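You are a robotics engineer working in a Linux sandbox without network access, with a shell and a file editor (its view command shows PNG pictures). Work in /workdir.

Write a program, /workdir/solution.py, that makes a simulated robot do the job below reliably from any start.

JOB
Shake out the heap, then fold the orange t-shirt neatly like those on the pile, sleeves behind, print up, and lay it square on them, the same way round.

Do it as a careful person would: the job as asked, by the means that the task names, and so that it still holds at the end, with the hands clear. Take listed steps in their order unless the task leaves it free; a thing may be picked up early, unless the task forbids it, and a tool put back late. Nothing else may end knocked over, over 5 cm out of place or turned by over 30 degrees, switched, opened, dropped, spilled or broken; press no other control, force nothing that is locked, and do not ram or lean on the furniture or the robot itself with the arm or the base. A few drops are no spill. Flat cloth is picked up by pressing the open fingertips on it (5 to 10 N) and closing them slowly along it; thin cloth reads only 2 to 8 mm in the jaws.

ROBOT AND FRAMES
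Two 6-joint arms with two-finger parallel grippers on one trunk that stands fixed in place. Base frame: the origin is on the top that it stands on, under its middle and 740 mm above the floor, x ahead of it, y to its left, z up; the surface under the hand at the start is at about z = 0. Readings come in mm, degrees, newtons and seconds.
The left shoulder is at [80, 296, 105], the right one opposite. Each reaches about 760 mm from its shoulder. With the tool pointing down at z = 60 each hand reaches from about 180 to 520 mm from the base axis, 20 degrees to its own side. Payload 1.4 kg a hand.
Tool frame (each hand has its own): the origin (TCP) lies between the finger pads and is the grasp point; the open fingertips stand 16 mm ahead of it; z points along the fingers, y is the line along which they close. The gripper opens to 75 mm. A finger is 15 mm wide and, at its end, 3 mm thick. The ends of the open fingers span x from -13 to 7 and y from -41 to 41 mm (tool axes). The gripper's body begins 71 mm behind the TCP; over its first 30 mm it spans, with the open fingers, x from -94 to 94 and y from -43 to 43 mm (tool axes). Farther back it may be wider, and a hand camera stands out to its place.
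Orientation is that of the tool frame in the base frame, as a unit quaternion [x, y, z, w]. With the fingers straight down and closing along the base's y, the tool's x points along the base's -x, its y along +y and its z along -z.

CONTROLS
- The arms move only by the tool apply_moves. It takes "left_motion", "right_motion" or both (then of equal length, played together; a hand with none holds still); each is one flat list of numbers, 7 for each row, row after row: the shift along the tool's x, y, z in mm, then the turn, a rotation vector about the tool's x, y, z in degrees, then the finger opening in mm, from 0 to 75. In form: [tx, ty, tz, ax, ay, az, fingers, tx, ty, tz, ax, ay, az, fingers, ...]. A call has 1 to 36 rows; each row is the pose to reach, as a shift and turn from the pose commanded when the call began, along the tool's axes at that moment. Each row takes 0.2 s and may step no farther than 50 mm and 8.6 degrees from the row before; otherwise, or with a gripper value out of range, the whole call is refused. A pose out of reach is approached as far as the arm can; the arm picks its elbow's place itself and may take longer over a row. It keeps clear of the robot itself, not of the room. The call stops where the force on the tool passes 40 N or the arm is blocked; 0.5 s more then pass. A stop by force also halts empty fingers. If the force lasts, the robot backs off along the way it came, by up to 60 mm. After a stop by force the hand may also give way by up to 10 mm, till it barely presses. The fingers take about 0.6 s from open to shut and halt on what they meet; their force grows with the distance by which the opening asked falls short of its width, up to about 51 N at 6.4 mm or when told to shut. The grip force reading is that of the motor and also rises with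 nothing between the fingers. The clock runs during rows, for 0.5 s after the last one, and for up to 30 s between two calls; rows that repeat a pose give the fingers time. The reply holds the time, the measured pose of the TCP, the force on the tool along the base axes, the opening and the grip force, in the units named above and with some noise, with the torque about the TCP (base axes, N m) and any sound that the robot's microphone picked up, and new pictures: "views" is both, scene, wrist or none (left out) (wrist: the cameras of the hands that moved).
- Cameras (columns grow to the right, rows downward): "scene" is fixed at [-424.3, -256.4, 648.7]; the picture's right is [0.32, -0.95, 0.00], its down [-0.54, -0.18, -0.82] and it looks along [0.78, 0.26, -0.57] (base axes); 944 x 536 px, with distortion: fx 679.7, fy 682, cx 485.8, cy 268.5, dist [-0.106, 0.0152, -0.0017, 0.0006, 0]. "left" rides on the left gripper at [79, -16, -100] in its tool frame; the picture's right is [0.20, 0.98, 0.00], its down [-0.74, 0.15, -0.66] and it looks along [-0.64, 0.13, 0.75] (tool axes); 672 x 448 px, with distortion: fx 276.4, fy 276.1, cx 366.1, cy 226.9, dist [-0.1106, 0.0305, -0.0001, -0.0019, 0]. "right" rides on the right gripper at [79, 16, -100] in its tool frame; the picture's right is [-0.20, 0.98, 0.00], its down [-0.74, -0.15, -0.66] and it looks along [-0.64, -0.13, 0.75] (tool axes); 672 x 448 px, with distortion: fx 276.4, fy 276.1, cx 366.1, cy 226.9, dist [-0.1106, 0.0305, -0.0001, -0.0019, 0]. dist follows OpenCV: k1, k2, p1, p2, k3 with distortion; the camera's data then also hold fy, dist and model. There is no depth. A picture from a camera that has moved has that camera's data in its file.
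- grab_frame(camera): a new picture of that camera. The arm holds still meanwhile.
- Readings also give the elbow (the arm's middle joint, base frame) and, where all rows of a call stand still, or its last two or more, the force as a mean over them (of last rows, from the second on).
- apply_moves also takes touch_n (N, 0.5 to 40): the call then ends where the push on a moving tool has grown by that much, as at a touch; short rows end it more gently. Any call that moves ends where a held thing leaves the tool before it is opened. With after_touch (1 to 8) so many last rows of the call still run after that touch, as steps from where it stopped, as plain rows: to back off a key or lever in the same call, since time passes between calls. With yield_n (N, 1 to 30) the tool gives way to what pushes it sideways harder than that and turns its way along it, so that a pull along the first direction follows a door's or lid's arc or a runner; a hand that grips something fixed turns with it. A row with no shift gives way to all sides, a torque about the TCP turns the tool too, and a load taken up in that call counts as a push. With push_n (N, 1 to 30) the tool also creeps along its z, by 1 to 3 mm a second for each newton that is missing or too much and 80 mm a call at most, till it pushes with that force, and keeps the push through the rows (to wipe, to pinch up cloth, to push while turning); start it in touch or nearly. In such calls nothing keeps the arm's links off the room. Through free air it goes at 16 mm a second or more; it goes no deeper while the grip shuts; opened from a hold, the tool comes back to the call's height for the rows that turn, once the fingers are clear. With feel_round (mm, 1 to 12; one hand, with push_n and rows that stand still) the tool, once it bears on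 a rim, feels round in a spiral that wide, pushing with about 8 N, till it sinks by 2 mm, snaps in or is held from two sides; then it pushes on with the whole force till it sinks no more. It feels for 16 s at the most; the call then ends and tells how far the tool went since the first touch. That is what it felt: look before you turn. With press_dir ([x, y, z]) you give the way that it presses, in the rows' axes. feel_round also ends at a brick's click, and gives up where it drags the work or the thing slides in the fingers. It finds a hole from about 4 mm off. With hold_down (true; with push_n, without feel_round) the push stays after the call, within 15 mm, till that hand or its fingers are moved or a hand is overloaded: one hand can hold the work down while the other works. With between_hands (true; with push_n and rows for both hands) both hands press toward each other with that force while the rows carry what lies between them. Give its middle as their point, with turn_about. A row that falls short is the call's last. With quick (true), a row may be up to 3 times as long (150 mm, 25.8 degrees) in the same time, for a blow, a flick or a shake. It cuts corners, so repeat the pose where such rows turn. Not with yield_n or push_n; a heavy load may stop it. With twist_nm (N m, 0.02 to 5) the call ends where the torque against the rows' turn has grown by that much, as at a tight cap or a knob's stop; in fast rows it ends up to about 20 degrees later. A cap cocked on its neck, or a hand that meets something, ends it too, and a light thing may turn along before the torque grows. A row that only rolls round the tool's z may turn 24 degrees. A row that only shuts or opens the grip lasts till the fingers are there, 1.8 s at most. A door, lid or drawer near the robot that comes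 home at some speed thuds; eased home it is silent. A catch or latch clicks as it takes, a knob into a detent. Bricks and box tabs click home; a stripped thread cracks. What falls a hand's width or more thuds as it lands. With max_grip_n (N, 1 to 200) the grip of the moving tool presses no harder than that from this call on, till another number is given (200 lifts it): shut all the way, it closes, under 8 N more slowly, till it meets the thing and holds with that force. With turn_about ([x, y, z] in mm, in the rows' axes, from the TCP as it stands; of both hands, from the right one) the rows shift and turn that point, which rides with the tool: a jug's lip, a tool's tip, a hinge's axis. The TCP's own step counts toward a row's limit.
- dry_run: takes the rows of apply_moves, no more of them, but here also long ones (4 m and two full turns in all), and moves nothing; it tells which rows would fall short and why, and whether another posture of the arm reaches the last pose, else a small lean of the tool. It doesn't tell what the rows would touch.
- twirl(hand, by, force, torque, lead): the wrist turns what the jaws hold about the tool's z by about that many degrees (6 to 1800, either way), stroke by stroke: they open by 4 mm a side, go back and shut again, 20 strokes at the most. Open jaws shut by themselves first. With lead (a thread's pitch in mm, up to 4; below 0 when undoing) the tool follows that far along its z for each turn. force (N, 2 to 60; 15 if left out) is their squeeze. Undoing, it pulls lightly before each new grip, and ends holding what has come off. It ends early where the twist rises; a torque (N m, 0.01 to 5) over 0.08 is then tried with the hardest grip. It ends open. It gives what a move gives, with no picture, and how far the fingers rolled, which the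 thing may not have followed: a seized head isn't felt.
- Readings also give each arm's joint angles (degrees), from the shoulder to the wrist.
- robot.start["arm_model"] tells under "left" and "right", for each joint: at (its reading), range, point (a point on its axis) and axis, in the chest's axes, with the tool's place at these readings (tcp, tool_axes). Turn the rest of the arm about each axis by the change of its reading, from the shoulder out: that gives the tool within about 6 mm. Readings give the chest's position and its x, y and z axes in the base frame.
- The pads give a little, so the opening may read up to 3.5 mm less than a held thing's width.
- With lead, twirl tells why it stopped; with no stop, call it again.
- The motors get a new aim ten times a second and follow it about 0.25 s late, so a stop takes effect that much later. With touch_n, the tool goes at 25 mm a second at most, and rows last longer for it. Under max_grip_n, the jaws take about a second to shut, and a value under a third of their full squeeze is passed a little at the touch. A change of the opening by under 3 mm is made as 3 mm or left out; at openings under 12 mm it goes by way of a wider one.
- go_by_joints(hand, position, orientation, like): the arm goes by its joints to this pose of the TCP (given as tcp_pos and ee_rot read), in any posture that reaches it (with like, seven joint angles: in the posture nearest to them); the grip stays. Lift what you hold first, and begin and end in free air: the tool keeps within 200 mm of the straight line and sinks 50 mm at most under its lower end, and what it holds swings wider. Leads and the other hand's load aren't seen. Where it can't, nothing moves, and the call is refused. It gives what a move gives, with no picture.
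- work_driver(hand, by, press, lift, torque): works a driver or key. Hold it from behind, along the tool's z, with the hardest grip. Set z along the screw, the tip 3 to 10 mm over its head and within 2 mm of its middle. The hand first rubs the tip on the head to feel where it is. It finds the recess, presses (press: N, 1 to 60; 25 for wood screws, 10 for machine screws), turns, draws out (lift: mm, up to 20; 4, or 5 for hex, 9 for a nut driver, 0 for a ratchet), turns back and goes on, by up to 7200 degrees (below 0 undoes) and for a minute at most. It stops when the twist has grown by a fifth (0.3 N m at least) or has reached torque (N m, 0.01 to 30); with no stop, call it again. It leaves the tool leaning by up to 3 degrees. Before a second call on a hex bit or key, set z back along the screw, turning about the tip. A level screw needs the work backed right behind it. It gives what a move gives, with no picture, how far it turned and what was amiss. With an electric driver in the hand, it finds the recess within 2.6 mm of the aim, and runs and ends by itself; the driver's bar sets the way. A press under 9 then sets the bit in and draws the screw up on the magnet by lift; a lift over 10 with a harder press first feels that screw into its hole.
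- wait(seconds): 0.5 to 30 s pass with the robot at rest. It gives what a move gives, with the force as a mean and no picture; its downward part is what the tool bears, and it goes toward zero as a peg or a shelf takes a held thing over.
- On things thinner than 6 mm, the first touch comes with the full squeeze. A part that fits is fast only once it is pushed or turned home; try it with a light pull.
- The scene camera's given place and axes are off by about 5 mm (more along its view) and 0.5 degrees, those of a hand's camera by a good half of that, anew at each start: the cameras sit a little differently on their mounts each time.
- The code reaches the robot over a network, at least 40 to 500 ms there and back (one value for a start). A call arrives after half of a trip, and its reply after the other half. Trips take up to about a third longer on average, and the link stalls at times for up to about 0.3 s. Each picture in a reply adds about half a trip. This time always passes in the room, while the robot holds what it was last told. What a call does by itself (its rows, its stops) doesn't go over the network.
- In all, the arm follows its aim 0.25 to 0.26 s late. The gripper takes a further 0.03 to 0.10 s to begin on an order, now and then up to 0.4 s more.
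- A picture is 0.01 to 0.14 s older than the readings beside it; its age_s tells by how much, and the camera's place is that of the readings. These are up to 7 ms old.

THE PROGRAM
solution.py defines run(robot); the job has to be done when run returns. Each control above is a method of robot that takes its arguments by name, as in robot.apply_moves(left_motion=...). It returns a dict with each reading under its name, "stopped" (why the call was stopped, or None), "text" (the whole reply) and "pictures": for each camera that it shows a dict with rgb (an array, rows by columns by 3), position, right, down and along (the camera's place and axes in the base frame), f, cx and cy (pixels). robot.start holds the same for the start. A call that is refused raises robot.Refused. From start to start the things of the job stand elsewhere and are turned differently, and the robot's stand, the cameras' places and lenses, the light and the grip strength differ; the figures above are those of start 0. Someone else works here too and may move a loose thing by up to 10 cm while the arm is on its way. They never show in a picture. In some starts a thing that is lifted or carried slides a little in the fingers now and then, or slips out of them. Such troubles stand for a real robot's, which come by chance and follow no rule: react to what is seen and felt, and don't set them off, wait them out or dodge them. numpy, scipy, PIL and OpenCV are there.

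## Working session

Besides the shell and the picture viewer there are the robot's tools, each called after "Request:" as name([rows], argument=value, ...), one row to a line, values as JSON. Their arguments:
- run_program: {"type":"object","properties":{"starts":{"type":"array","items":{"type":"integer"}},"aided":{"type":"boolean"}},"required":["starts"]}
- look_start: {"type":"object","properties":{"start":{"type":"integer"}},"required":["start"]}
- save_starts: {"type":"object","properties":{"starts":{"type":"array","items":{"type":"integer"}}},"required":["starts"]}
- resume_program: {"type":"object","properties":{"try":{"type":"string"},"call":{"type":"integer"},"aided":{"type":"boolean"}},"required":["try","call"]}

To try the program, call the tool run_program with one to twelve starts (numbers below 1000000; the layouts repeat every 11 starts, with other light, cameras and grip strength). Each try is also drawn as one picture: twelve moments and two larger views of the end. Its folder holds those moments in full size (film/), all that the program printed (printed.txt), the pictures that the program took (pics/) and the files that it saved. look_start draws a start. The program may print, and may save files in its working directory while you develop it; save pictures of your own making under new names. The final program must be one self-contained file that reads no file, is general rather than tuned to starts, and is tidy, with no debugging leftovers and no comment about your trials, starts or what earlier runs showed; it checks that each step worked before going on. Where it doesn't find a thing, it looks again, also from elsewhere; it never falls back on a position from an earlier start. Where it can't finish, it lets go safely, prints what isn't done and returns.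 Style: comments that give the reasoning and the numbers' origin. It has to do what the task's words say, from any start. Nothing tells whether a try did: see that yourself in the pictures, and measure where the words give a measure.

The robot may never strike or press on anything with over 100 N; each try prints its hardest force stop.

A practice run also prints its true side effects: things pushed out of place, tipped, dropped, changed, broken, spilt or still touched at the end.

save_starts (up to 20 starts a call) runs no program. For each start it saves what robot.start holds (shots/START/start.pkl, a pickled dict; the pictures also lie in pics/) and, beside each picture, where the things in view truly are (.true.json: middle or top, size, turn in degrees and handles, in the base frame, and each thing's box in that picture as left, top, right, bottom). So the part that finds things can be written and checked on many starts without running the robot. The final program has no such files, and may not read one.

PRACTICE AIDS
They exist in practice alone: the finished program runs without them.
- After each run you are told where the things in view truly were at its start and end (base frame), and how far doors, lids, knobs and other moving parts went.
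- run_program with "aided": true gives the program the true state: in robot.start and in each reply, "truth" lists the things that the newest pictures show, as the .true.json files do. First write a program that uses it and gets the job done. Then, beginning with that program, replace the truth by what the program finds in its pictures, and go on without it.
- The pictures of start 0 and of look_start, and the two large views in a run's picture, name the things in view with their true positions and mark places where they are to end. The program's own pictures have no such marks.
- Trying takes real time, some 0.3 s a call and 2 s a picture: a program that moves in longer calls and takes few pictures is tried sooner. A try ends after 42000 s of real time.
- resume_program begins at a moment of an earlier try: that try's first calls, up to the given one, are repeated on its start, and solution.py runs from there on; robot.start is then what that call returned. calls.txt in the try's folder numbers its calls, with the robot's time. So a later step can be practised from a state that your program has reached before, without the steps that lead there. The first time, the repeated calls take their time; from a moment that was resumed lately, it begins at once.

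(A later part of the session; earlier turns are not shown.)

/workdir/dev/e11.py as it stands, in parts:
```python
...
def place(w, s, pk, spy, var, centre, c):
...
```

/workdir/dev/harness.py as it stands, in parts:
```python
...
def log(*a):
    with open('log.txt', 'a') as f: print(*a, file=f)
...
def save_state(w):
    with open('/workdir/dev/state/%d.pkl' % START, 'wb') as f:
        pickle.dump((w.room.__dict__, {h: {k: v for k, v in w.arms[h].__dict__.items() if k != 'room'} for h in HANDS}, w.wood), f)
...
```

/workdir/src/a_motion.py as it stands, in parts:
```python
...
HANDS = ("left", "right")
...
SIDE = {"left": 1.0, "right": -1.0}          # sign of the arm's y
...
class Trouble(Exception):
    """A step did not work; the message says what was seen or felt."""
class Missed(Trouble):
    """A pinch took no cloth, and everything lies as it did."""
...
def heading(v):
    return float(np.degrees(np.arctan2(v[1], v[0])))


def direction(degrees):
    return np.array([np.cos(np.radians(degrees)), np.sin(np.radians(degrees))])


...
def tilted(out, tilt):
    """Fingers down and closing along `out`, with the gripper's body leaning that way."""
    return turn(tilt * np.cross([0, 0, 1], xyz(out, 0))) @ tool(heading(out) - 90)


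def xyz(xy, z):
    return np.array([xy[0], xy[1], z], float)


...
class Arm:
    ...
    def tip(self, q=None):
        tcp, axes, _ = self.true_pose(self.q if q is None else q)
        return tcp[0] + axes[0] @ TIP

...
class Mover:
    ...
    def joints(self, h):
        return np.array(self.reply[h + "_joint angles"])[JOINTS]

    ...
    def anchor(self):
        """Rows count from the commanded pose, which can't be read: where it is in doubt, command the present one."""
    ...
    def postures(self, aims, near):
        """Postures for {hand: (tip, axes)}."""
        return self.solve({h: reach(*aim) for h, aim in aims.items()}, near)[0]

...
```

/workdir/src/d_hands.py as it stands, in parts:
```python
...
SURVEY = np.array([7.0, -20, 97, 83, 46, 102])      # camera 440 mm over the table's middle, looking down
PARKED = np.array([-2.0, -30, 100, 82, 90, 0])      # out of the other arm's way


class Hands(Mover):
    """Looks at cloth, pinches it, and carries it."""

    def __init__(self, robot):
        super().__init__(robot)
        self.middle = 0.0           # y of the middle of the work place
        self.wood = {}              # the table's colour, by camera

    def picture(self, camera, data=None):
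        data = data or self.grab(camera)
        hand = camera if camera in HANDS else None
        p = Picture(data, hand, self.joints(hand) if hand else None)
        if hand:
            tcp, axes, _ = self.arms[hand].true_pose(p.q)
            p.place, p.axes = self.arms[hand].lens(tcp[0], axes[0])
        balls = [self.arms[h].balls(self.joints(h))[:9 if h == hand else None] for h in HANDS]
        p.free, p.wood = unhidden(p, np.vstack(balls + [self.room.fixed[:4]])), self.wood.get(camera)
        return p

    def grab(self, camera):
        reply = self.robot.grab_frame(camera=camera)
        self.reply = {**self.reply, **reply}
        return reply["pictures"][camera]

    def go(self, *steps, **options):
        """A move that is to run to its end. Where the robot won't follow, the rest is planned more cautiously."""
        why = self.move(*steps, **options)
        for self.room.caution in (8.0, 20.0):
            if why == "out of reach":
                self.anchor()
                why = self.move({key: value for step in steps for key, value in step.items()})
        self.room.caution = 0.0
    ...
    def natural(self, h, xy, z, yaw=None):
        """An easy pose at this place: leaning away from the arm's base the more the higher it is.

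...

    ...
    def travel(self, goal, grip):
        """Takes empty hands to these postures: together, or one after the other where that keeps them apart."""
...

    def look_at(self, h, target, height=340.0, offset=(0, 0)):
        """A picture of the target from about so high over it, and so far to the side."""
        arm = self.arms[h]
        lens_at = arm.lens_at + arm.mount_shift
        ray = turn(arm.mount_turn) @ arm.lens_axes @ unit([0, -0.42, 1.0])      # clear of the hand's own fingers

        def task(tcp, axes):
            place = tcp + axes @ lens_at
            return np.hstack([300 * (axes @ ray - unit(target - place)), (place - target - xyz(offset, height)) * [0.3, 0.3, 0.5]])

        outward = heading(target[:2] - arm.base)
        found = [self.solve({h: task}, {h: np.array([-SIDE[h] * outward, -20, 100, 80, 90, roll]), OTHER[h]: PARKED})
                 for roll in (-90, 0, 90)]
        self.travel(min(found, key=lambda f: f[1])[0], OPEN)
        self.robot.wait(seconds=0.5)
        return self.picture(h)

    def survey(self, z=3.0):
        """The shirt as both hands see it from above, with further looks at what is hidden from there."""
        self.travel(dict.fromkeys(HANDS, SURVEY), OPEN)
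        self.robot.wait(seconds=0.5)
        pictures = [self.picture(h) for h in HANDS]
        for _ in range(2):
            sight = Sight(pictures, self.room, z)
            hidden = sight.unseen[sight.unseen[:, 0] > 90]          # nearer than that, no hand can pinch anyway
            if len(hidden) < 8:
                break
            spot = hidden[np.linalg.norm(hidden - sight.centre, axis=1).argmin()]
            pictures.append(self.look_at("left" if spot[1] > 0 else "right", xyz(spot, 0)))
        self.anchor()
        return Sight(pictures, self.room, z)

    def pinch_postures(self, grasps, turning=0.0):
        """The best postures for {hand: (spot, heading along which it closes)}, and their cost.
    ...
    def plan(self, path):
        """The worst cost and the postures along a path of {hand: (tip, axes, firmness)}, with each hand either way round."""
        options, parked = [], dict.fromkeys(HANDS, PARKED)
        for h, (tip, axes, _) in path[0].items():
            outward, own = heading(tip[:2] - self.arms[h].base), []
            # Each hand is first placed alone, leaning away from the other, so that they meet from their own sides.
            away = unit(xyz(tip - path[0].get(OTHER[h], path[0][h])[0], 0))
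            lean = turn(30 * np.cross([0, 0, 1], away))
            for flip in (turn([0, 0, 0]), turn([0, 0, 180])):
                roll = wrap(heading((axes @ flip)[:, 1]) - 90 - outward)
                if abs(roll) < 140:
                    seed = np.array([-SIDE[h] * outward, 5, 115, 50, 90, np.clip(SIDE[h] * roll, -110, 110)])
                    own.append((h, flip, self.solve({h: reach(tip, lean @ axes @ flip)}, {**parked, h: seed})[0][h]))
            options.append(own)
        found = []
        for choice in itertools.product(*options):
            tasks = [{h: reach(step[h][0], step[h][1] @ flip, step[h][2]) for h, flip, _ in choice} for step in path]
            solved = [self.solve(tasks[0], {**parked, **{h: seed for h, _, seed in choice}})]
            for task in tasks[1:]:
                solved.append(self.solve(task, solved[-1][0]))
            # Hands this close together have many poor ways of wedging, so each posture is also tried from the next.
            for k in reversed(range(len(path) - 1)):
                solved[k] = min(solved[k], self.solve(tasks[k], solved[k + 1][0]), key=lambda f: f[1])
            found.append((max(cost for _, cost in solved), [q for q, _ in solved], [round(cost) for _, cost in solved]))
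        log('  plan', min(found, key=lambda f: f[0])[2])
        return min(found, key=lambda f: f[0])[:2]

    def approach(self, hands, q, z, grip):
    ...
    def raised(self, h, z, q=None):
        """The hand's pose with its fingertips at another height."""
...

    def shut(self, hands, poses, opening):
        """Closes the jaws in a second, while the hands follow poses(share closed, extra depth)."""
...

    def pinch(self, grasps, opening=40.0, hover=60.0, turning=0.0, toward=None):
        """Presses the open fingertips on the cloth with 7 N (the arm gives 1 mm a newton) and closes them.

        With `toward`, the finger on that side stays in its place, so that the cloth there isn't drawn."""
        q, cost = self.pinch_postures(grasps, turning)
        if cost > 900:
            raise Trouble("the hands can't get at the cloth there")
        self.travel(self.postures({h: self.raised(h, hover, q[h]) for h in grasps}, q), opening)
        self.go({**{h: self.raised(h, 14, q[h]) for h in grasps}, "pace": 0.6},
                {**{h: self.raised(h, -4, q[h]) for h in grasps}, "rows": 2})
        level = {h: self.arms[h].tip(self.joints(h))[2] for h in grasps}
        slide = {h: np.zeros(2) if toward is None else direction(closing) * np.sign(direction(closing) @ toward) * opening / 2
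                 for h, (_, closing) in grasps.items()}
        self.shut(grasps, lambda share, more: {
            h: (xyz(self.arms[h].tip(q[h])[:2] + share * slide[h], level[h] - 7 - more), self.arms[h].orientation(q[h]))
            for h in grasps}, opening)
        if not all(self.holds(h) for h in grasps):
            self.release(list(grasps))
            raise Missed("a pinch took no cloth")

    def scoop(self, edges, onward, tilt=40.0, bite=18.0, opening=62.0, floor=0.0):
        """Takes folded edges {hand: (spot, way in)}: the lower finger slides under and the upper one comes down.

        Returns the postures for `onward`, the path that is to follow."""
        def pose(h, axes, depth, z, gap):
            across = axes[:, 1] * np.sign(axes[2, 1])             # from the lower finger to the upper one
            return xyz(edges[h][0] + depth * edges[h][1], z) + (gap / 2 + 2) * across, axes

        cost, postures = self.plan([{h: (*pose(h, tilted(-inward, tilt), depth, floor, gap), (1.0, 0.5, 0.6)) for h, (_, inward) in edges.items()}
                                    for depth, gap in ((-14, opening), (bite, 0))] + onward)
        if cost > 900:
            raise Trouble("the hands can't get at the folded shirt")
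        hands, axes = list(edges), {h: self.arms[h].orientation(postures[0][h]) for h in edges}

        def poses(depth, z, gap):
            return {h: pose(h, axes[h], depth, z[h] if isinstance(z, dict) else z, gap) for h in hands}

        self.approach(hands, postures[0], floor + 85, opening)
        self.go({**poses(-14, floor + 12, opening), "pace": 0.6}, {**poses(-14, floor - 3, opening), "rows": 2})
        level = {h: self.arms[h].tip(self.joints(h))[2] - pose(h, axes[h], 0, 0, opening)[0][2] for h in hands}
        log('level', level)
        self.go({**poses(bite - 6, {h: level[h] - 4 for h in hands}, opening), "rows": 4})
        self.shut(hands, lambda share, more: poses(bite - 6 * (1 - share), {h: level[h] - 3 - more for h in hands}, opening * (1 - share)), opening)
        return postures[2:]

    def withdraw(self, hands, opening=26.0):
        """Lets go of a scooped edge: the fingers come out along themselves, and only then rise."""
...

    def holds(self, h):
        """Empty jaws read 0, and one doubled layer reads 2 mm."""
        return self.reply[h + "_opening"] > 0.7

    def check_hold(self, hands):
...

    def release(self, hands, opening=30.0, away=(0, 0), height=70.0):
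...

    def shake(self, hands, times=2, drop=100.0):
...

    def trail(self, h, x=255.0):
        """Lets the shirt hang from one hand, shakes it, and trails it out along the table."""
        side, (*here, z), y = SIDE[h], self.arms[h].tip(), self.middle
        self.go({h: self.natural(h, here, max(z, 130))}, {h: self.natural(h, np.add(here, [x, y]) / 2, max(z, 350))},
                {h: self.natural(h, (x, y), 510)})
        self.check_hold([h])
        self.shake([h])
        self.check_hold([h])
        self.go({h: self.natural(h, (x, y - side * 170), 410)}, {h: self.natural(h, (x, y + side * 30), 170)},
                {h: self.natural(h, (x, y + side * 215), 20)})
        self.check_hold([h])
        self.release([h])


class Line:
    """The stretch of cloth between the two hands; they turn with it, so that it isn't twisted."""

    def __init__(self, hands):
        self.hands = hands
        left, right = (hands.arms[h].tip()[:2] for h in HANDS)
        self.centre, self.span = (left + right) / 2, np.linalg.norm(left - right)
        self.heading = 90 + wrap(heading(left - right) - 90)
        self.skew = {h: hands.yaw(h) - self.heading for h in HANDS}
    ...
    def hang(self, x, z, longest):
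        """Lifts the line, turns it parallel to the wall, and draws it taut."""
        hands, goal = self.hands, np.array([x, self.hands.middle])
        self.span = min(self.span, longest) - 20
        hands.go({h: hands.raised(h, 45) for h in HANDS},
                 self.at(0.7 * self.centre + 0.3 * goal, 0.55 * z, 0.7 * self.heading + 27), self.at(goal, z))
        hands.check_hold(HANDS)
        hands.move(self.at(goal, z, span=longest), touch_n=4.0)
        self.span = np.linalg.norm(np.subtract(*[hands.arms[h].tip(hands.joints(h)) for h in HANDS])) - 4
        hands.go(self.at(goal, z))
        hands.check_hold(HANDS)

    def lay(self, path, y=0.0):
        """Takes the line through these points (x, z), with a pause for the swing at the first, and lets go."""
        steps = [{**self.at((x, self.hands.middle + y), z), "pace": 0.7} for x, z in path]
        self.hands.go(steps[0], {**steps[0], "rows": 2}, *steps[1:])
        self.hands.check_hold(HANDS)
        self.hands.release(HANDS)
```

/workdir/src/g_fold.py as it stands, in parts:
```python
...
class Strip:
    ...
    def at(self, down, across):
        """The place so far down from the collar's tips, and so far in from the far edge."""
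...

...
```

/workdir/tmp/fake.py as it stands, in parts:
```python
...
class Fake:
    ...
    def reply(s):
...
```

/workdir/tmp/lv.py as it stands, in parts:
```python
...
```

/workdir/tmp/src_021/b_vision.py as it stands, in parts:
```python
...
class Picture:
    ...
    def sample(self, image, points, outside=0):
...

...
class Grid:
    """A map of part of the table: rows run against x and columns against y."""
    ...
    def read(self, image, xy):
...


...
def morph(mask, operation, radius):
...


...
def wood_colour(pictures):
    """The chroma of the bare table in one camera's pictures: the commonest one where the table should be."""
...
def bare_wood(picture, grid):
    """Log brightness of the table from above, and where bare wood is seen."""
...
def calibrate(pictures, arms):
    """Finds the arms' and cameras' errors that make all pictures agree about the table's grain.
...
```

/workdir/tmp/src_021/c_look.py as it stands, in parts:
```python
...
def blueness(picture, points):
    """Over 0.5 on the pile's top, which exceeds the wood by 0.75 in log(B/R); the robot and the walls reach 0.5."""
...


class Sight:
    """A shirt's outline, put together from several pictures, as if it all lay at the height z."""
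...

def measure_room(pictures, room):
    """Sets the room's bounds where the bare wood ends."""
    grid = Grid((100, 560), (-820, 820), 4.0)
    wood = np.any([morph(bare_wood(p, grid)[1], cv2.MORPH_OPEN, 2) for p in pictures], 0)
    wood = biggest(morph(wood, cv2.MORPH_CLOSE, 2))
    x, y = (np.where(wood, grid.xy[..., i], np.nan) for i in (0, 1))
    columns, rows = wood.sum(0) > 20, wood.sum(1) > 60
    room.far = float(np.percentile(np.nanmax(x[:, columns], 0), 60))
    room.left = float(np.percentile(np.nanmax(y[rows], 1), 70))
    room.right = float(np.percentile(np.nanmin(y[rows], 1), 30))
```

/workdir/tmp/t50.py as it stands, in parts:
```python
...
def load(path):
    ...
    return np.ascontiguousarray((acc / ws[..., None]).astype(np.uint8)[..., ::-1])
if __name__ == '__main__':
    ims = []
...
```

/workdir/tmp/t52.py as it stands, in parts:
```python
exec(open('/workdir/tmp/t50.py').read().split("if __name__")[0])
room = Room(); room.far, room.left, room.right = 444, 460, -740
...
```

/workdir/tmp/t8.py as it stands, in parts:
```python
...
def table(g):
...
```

```bash
cd /workdir; cat > tmp/t53.py <<'EOF'
exec(open('/workdir/tmp/t50.py').read().split("if __name__")[0])
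import glob
def edges(pictures, grid, axis):
    steps, seen = 0, 1
    for p in pictures:
        logs = p.sample(p.logs(), grid.at(0)); free = p.sample(p.free, grid.at(0)) > 0
        both = np.roll(free, 2, axis) & np.roll(free, -2, axis)
        step = np.abs(np.roll(logs, 2, axis) - np.roll(logs, -2, axis)).max(-1) > 0.13
        steps, seen = steps + (both & step).sum(1 - axis), seen + both.sum(1 - axis)
    return steps / seen, seen
for f in sorted(glob.glob('/workdir/runs/01[78]_start*/calib.pkl')):
    pics = load(f)
    g = Grid((130, 430), (-900, 900), 3.0); e, seen = edges(pics, g, 1); y = g.xy[0, :, 1]
    r = y[(e > .55) & (y < -330)].max(initial=-900); l = y[(e > .55) & (y > 330)].min(initial=900)
    g2 = Grid((300, 600), (-400, 400), 3.0); e2, _ = edges(pics, g2, 0); x = g2.xy[:, 0, 0]; far = x[(e2 > .55) & (x > 320)].min(initial=600)
    print(f[14:26], far, l, r, 'max inside %.2f %.2f' % (e[(y < l - 9) & (y > r + 9)].max(), e2[(x < far - 9) & (x > 320)].max()), 'peaks %.2f %.2f %.2f' % (e[np.abs(y - r) < 12].max(), e[np.abs(y - l) < 12].max(), e2[np.abs(x - far) < 12].max()), seen[np.abs(y - r).argmin()])
EOF
python3 tmp/t53.py
```

```text
017_start0/c 441.0 456.0 -729.0 max inside 0.47 0.12 peaks 0.99 0.94 1.00 71
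017_start10/ 441.0 456.0 -732.0 max inside 0.55 0.15 peaks 0.93 0.82 1.00 75
017_start11/ 441.0 456.0 -723.0 max inside 0.54 0.15 peaks 0.99 0.96 0.97 73
017_start13/ 441.0 459.0 -726.0 max inside 0.57 0.12 peaks 0.99 0.99 0.99 77
017_start15/ 441.0 459.0 -723.0 max inside 0.54 0.11 peaks 0.99 0.94 0.99 72
017_start2/c 441.0 459.0 -720.0 max inside 0.50 0.11 peaks 0.99 0.86 1.00 80
017_start3/c 441.0 459.0 -729.0 max inside 0.47 0.11 peaks 0.99 1.00 1.00 81
017_start5/c 441.0 462.0 -396.0 max inside 0.49 0.09 peaks 0.60 0.80 1.00 328
017_start6/c 441.0 456.0 -720.0 max inside 0.58 0.11 peaks 0.97 1.00 1.00 68
017_start7/c 441.0 456.0 -726.0 max inside 0.53 0.10 peaks 0.92 0.95 1.00 75
017_start8/c 444.0 459.0 -729.0 max inside 0.56 0.13 peaks 0.94 0.83 0.99 72
017_start9/c 444.0 462.0 -609.0 max inside 0.59 0.15 peaks 0.63 0.93 0.99 116
018_start0/c 441.0 456.0 -726.0 max inside 0.47 0.12 peaks 0.96 0.93 1.00 73
018_start1/c 441.0 756.0 -375.0 max inside 0.63 0.28 peaks 0.60 0.99 1.00 181
018_start10/ 441.0 456.0 -732.0 max inside 0.55 0.15 peaks 0.94 0.82 1.00 74
018_start2/c 441.0 459.0 -720.0 max inside 0.51 0.10 peaks 0.99 0.86 1.00 81
018_start26/ 441.0 459.0 -732.0 max inside 0.58 0.14 peaks 0.99 1.00 1.00 70
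018_start3/c 441.0 459.0 -729.0 max inside 0.47 0.11 peaks 0.99 1.00 1.00 82
018_start4/c 444.0 459.0 -714.0 max inside 0.57 0.10 peaks 0.97 0.74 0.81 76
018_start5/c 441.0 459.0 -396.0 max inside 0.49 0.09 peaks 0.61 0.80 1.00 328
018_start6/c 441.0 456.0 -720.0 max inside 0.58 0.11 peaks 0.98 1.00 1.00 69
018_start7/c 444.0 456.0 -726.0 max inside 0.54 0.11 peaks 0.92 0.95 1.00 75
018_start8/c 444.0 459.0 -729.0 max inside 0.55 0.13 peaks 0.96 0.83 0.99 74
018_start9/c 444.0 462.0 -612.0 max inside 0.60 0.15 peaks 0.66 0.94 0.99 116
```

```bash
cd /workdir; cat > tmp/t53.py <<'EOF'
exec(open('/workdir/tmp/t50.py').read().split("if __name__")[0])
import glob
def edge_share(pictures, grid, axis):
    points, steps, seen = grid.at(0), 0, 10
    for p in pictures:
        logs = p.sample(p.logs(), points)
        clear = (p.sample(p.free, points) > 0) & ~morph(morph(blueness(p, points) > 0.6, cv2.MORPH_OPEN, 5), cv2.MORPH_DILATE, 8)
        both = np.roll(clear, 2, axis) & np.roll(clear, -2, axis)
        step = np.abs(np.roll(logs, 2, axis) - np.roll(logs, -2, axis)).max(-1) > 0.12
        steps, seen = steps + (both & step).sum(1 - axis), seen + both.sum(1 - axis)
    return steps / seen, seen
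for f in sorted(glob.glob('/workdir/runs/01[78]_start*/calib.pkl')):
    pics = load(f)
    g = Grid((130, 430), (-900, 900), 3.0); e, seen = edge_share(pics, g, 1); y = g.xy[0, :, 1]
    r = y[(e > .6) & (y < -330)].max(initial=-900); l = y[(e > .6) & (y > 330)].min(initial=900)
    g2 = Grid((300, 600), (-400, 400), 3.0); e2, _ = edge_share(pics, g2, 0); x = g2.xy[:, 0, 0]; far = x[(e2 > .6) & (x > 320)].min(initial=600)
    print(f[14:26], far, l, r, 'max inside %.2f %.2f' % (e[(y < l - 12) & (y > r + 12) & (np.abs(y) > 330)].max(), e2[(x < far - 9) & (x > 320)].max()), 'peaks %.2f %.2f %.2f' % (e[np.abs(y - r) < 12].max(), e[np.abs(y - l) < 12].max(), e2[np.abs(x - far) < 12].max()), seen[np.abs(y - r).argmin()])
EOF
python3 tmp/t53.py
```

```text
017_start0/c 441.0 456.0 -729.0 max inside 0.42 0.16 peaks 0.87 0.91 0.99 80
017_start10/ 441.0 456.0 -732.0 max inside 0.41 0.16 peaks 0.83 0.81 0.99 84
017_start11/ 441.0 456.0 -723.0 max inside 0.36 0.20 peaks 0.87 0.94 0.97 82
017_start13/ 441.0 459.0 -726.0 max inside 0.37 0.15 peaks 0.88 0.96 0.99 86
017_start15/ 441.0 459.0 -723.0 max inside 0.36 0.15 peaks 0.87 0.93 0.99 81
017_start2/c 441.0 459.0 -720.0 max inside 0.42 0.15 peaks 0.89 0.85 0.99 89
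017_start3/c 441.0 459.0 -729.0 max inside 0.30 0.15 peaks 0.89 0.97 0.99 90
017_start5/c 441.0 462.0 -723.0 max inside 0.33 0.14 peaks 0.87 0.79 0.99 79
017_start6/c 441.0 456.0 -720.0 max inside 0.29 0.16 peaks 0.85 0.97 0.99 77
017_start7/c 441.0 456.0 -726.0 max inside 0.35 0.15 peaks 0.81 0.92 0.99 84
017_start8/c 444.0 459.0 -729.0 max inside 0.39 0.17 peaks 0.86 0.83 0.99 81
017_start9/c 444.0 462.0 -732.0 max inside 0.59 0.19 peaks 0.88 0.92 0.99 84
018_start0/c 441.0 456.0 -726.0 max inside 0.42 0.17 peaks 0.85 0.90 0.99 82
018_start1/c 441.0 756.0 -429.0 max inside 0.58 0.20 peaks 0.94 0.94 0.99 211
018_start10/ 441.0 459.0 -732.0 max inside 0.41 0.16 peaks 0.84 0.81 0.99 83
018_start2/c 441.0 459.0 -720.0 max inside 0.42 0.15 peaks 0.89 0.86 0.99 90
018_start26/ 441.0 459.0 -732.0 max inside 0.33 0.17 peaks 0.87 0.97 0.99 79
018_start3/c 441.0 459.0 -729.0 max inside 0.29 0.15 peaks 0.89 0.97 0.99 91
018_start4/c 444.0 459.0 -714.0 max inside 0.46 0.13 peaks 0.87 0.71 0.83 85
018_start5/c 441.0 459.0 -726.0 max inside 0.32 0.13 peaks 0.86 0.79 0.99 79
018_start6/c 441.0 456.0 -720.0 max inside 0.30 0.16 peaks 0.86 0.97 0.99 78
018_start7/c 441.0 456.0 -729.0 max inside 0.35 0.15 peaks 0.87 0.93 0.99 82
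018_start8/c 441.0 459.0 -729.0 max inside 0.38 0.17 peaks 0.87 0.83 0.99 83
018_start9/c 444.0 462.0 -735.0 max inside 0.53 0.19 peaks 0.88 0.93 0.99 84
```

```bash
cd /workdir; cp -r src src_v1; cat tmp/t29.py | head -80; cat dev/e12.py
```

```text
from lv import *
from fake import Fake
open('log.txt','w'); f=Fake(ns); spy=Spy(f); w=Spreader(spy); w.room.far=445; w.room.left=462; w.room.right=-740; f.room=w.room; t=time.time()
ns['show']=lambda *a,**k: None
ns['hanging']=lambda *a,**k: None
ns['side_shot']=lambda *a,**k: None
def view(run,k,z=3): return Sight(loadv('/workdir/runs/%s/v%02d.pkl'%(run,k)),w.room,z)
def T(name,fn):
    print('--',name); w.travel(dict.fromkeys(HANDS,SURVEY),OPEN); t0=f.t
    try: fn()
    except Exception: traceback.print_exc()
    print('   time %.0f'%(f.t-t0), [w.arms[h].tip().round() for h in HANDS])
def synth(centre,up,size,z=12,grid=TABLE):
    s=Sight.__new__(Sight); s.grid=grid; rel=grid.xy-centre; s.mask=(np.abs(rel@up)<size[0]/2)&(np.abs(rel@left_of(up))<size[1]/2); s.area=s.mask.sum()*4
    s.depth=2*(ndimage.distance_transform_edt(s.mask)-ndimage.distance_transform_edt(~s.mask)); return s
if __name__=='__main__':
  for r,k in ((2,4),(13,5),(3,7),(7,7)):
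    s=view('016_start%d'%r,k); fl=Flat(s); T('side %s'%fl.face_up,lambda: w.lay_crosswise(fl,-84 if fl.face_up else 128))
  s=view('012_start15',6,6); fl=Flat(s); print(fl.open,fl.face_up); T('fold1 again',lambda: w.lay_crosswise(fl,-84))
  for v in ('t',''): T('fold2',lambda: second_fold(w,s,spy,v))
  s=view('012_start15',7,8)
  for v in 'LH': T('half',lambda: half_fold(w,s,spy,v)); print([w.arms[h].orientation()[:,2].round(2) for h in HANDS])
  s=synth(np.array([295,-190.]),direction(90),(200,175)); pk=Packet(s,direction(90))
  for x,y,a in [(179,-508,-22),(134,-521,14),(220,-482,2),(80,-512,14),(214,-496,21)]:
    T('tow %d %d %d'%(x,y,a),lambda: tow(w,s,pk,np.array([x,y*1.]),direction(a),[180],41,55,40,spy,.9))
    cen=np.array([x,y*1.]); g=Grid((x - 220, x + 220), (y - 220, y + 280), 2.0)
    for off,da in (((10,-25),-10),((15,25),10),((25,0),0)):
        s2=synth(cen+off,direction(a+da),(200,175),grid=g); T('nudge',lambda: nudge(w,s2,Packet(s2,direction(a)),cen,direction(a),spy))
LIMIT = 1e9
def pose_of(box): return np.array([*box.centre, heading(box.up)])
def experiment(spy):
    w, s = begin(spy)
    try: guess = Sight(w.calib, w.room, 36, Grid((-60, 470), (-800, 800), 4.0), blueness).centre
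    except Trouble: guess = None
    log('guess', guess)
    box = w.find_pile(guess); home = pose_of(box); half = box.size / 2 + 4
    locate = lambda p: pose_of(w.find_pile(p[:2], direction(p[2])))
    goal = np.array([275., -310 if home[1] < -300 else -300, -8]); 
    p = w.slide(home, half, goal, np.array([14., 14, 6]), locate, s.outline[::6]); log('AT WORK', p)
    p = w.slide(p, half, home, np.array([9., 9, 5]), locate, s.outline[::6]); log('HOME', p, home)
```

```bash
cd /workdir; python3 - <<'EOF'
import re
def sub(path, old, new, count=1):
    s = open(path).read(); assert old in s, (path, old[:60]); open(path, 'w').write(s.replace(old, new, count))

# ---- room
s = open('src/c_look.py').read()
s = s[:s.index('def measure_room')] + '''def table_ends(pictures, grid, axis):
    """The coordinates along this axis at which most pictures show a straight edge, or none shows wood.

    Colour alone won't do, since wooden furniture may stand next to the table."""
    points, steps, foreign, seen = grid.at(0), 0, 0, 10
    for p in pictures:
        logs = p.sample(p.logs(), points)
        pile = morph(morph(blueness(p, points) > 0.6, cv2.MORPH_OPEN, 5), cv2.MORPH_DILATE, 8)
        clear = (p.sample(p.free, points) > 0) & ~pile
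        clear = np.roll(clear, 2, axis) & np.roll(clear, -2, axis)
        step = np.abs(np.roll(logs, 2, axis) - np.roll(logs, -2, axis)).max(-1) > 0.12
        steps, seen = steps + (clear & step).sum(1 - axis), seen + clear.sum(1 - axis)
        foreign = foreign + (clear & ~bare_wood(p, grid)[1] & (logs[..., 0] < np.log(250))).sum(1 - axis)
    return grid.xy[..., axis].mean(1 - axis)[(steps > 0.66 * seen) | (foreign > 0.85 * seen) | (seen < 25)]


def measure_room(pictures, room):
    """Sets the room's bounds at the table's first edges beyond the arms; an edge is felt 4 mm before its middle."""
    x = table_ends(pictures, Grid((300, 600), (-400, 400), 3.0), 0)
    room.far = x[x > 340].min(initial=600) + 4
    y = table_ends(pictures, Grid((130, room.far - 12), (-900, 900), 3.0), 1)
    room.left, room.right = y[y > 380].min(initial=900) + 4, y[y < -380].max(initial=-900) - 4
'''
open('src/c_look.py', 'w').write(s)

# ---- hands
p = 'src/d_hands.py'
sub(p, '''        self.middle = 0.0           # y of the middle of the work place
        self.wood = {}              # the table's colour, by camera
''', '''        self.wood = {}              # the table's colour, by camera
        self.eyes = HANDS           # the hands whose cameras are of use
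        self.lead = "right"         # the hand on the side where the table is longer, and the pile can wait

    def settle_in(self):
        """Looks over the table from several postures, to learn its colour, its ends and the arms' errors."""
        pictures = [self.picture(camera, data) for camera, data in self.robot.start["pictures"].items()]
        for q in (*LOOKOUTS, SURVEY):
            self.go(dict.fromkeys(HANDS, q), {"hold": HANDS, "rows": 2})
            pictures += [self.picture(h) for h in HANDS]
        pictures.append(self.picture("scene"))
        for camera in (*HANDS, "scene"):
            own = [p for p in pictures if (p.hand or "scene") == camera]
            self.wood[camera] = wood_colour(own)
            for p in own:
                p.wood = self.wood[camera]
        glare = {h: np.mean([(p.rgb[..., 0] > 250)[p.free > 0].mean() for p in pictures if p.hand == h]) for h in HANDS}
        self.eyes = [h for h in HANDS if glare[h] < max(0.55, min(glare.values()) + 0.01)]
        if calibrate(pictures, self.arms) < 50:
            raise Trouble("the cameras show too little of the table to guide the hands")
        measure_room(pictures, self.room)
        self.lead = "left" if self.room.left > -self.room.right else "right"
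        log('calib', self.room.far, self.room.left, self.room.right, glare, self.eyes); save_state(self, pictures)  #D
        return [p for p in pictures if p.hand in (*self.eyes, None)]
''')
sub(p, '''PARKED = np.array([-2.0, -30, 100, 82, 90, 0])      # out of the other arm's way
''', '''PARKED = np.array([-2.0, -30, 100, 82, 90, 0])      # out of the other arm's way
LOOKOUTS = np.array([[22.0, -8, 92, 84, 90, -60], [-5, -14, 102, 64, 90, 50]])      # the wrist rolled either way
''')
sub(p, '''    def look_at(self, h, target, height=340.0, offset=(0, 0)):
        """A picture of the target from about so high over it, and so far to the side."""
        arm = self.arms[h]
''', '''    def look_at(self, target, height=340.0, offset=(0, 0)):
        """A picture of the target from about so high over it, and so far to the side."""
        h = max(self.eyes, key=lambda h: SIDE[h] * target[1])
        arm = self.arms[h]
''')
sub(p, '''        pictures = [self.picture(h) for h in HANDS]
        for _ in range(2):''', '''        pictures = [self.picture(h) for h in self.eyes]
        if len(pictures) == 1:
            pictures.append(self.look_at(xyz((260, -80 * SIDE[self.eyes[0]]), 0), 400))
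        for _ in range(2):''')
sub(p, '''self.look_at("left" if spot[1] > 0 else "right", xyz(spot, 0)))
        self.anchor()
        return Sight(pictures, self.room, z)
''', '''self.look_at(xyz(spot, 0)))
        self.anchor()
        return Sight(pictures, self.room, z)

    def inspect(self, spot, z, colour):
        """A close look from above, from more sides where a part of the outline is hidden."""
        pictures = []
        for offset in ((45, 20), (-50, -20), (0, 60)):
            pictures.append(self.look_at(xyz(spot, z), 340, offset))
            if len(self.eyes) == 1:
                pictures.append(self.picture("scene"))
            grid = Grid((spot[0] - 260, spot[0] + 260), (spot[1] - 260, spot[1] + 260), 2.0)
            sight = Sight(pictures, self.room, z, grid, colour)
            if len(pictures) > 1 and len(sight.unseen) < 25 and np.linalg.norm(sight.centre - spot) < 70:
                break
            spot = sight.centre
        self.anchor()
        return sight

    def search(self, guess, z, colour):
        """Yields close looks at what has this colour: first at the guessed place, then all along the table."""
        places = [np.array([230.0, y]) for y in np.linspace(self.room.right + 190, self.room.left - 190, 4)]
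        for spot in [guess] + sorted(places, key=lambda place: abs(place[1] - guess[1])):
            try:
                yield self.inspect(spot, z, colour)
            except Trouble:
                self.anchor()

    def find_shirt(self):
        try:
            return self.survey()
        except Trouble:
            self.anchor()
        for sight in self.search(np.array([230.0, 560 * SIDE[self.lead]]), 10, redness):
            return sight
        raise Trouble("the orange shirt is not to be seen on the table")
''')
sub(p, '''            found.append((max(cost for _, cost in solved), [q for q, _ in solved], [round(cost) for _, cost in solved]))
        log('  plan', min(found, key=lambda f: f[0])[2])
        return min(found, key=lambda f: f[0])[:2]
''', '''            found.append((max(cost for _, cost in solved), [q for q, _ in solved]))
            log('  plan', [round(cost) for _, cost in solved])  #D
        return min(found, key=lambda f: f[0], default=(np.inf, None))
''')
s = open(p).read()
a, b = s.index('    def pinch(self'), s.index('    def scoop(self')
s = s[:a] + '''    def pinch(self, grasps, opening=40.0, hover=60.0, turning=0.0, floor=0.0):
        """Presses the open fingertips on the cloth with 7 N (the arm gives 1 mm a newton) and closes them."""
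        q, cost = self.pinch_postures(grasps, turning)
        if cost > 900:
            raise Trouble("the hands can't get at the cloth there")
        self.travel(self.postures({h: self.raised(h, floor + hover, q[h]) for h in grasps}, q), opening)
        self.go({**{h: self.raised(h, floor + 14, q[h]) for h in grasps}, "pace": 0.6},
                {**{h: self.raised(h, floor - 4, q[h]) for h in grasps}, "rows": 2})
        level = {h: self.arms[h].tip(self.joints(h))[2] for h in grasps}
        log('level', level)  #D
        self.shut(grasps, lambda share, more: {h: self.raised(h, level[h] - 7 - more, q[h]) for h in grasps}, opening)
        if not all(self.holds(h) for h in grasps):
            self.release(list(grasps))
            raise Missed("a pinch took no cloth")

''' + s[b:]
s = s.replace('''    def scoop(self, edges, onward, tilt=40.0, bite=18.0, opening=62.0, floor=0.0):''', '''    def scoop(self, edges, onward, bite, opening, floor=0.0):''')
s = s.replace("tilted(-inward, tilt), depth", "tilted(-inward, SCOOP_TILT), depth")
s = s.replace("        log('level', level)\n", "        log('level', level)  #D\n")
s = s.replace('''        return postures[2:]
''', '''        if not all(self.holds(h, 3.0) for h in hands):         # four layers and more read over 3.5 mm
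            self.withdraw(hands, 45.0)
            raise Missed("the fingers did not get round all layers")
        return postures[2:]
''')
s = s.replace('''    def holds(self, h):
        """Empty jaws read 0, and one doubled layer reads 2 mm."""
        return self.reply[h + "_opening"] > 0.7
''', '''    def holds(self, h, least=0.7):
        """Empty jaws read 0, and one doubled layer reads 2 mm."""
        return self.reply[h + "_opening"] > least
''')
s = s.replace('''class Hands(Mover):''', '''SCOOP_TILT = 40.0       # as flat as the hand can lie before its body meets the table


class Hands(Mover):''').replace('''      # the wrist rolled either way


SCOOP''', '''      # the wrist rolled either way

SCOOP''')
a, b = s.index('    def trail(self'), s.index('class Line:')
s = s[:a] + '''    def hoist(self, h, goal):
        """Lifts the shirt till it hangs free over the goal. The hand goes round its base, and rises early on a long way."""
        arm = self.arms[h]
        *here, z = arm.tip()
        ways = np.array([here, goal]) - arm.base
        polar, steps = np.array([[np.linalg.norm(way), heading(way)] for way in ways]), []
        for share in np.linspace(0, 1, 5):
            radius, bearing = (1 - share) * polar[0] + share * polar[1]
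            spot = np.minimum(arm.base + radius * direction(bearing), [self.room.far - 70, np.inf])
            risen = share * max(1.0, np.linalg.norm(ways[1] - ways[0]) / 300)
            steps.append({h: self.natural(h, spot, max(z, np.interp(risen, [0, 0.5, 1], [130, 350, 510])))})
        self.go(*steps)
        self.check_hold([h])

    def trail(self, h, x=255.0):
        """Lets the shirt hang from one hand, shakes it, and trails it out along the table."""
        self.hoist(h, (x, 0))
        self.shake([h])
        self.check_hold([h])
        self.go(*[{h: self.natural(h, (x, SIDE[h] * y), z)} for y, z in ((-170, 410), (30, 170), (215, 20))])
        self.check_hold([h])
        self.release([h])


''' + s[b:]
s = s.replace("np.array([x, self.hands.middle])", "np.array([x, 0.0])").replace("self.hands.middle + y", "y")
open(p, 'w').write(s)
EOF
grep -n "middle" src/d_hands.py src/e_spread.py | grep "self\.\|hands\."
```

```text
src/d_hands.py:6:SURVEY = np.array([7.0, -20, 97, 83, 46, 102])      # camera 440 mm over the table's middle, looking down
src/e_spread.py:71:            for h in sorted(HANDS, key=lambda h: -SIDE[h] * (corner[1] - self.middle)):
src/e_spread.py:209:            self.move({h: self.natural(h, (240, self.middle + SIDE[h] * 130), 40) for h in holding})
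```

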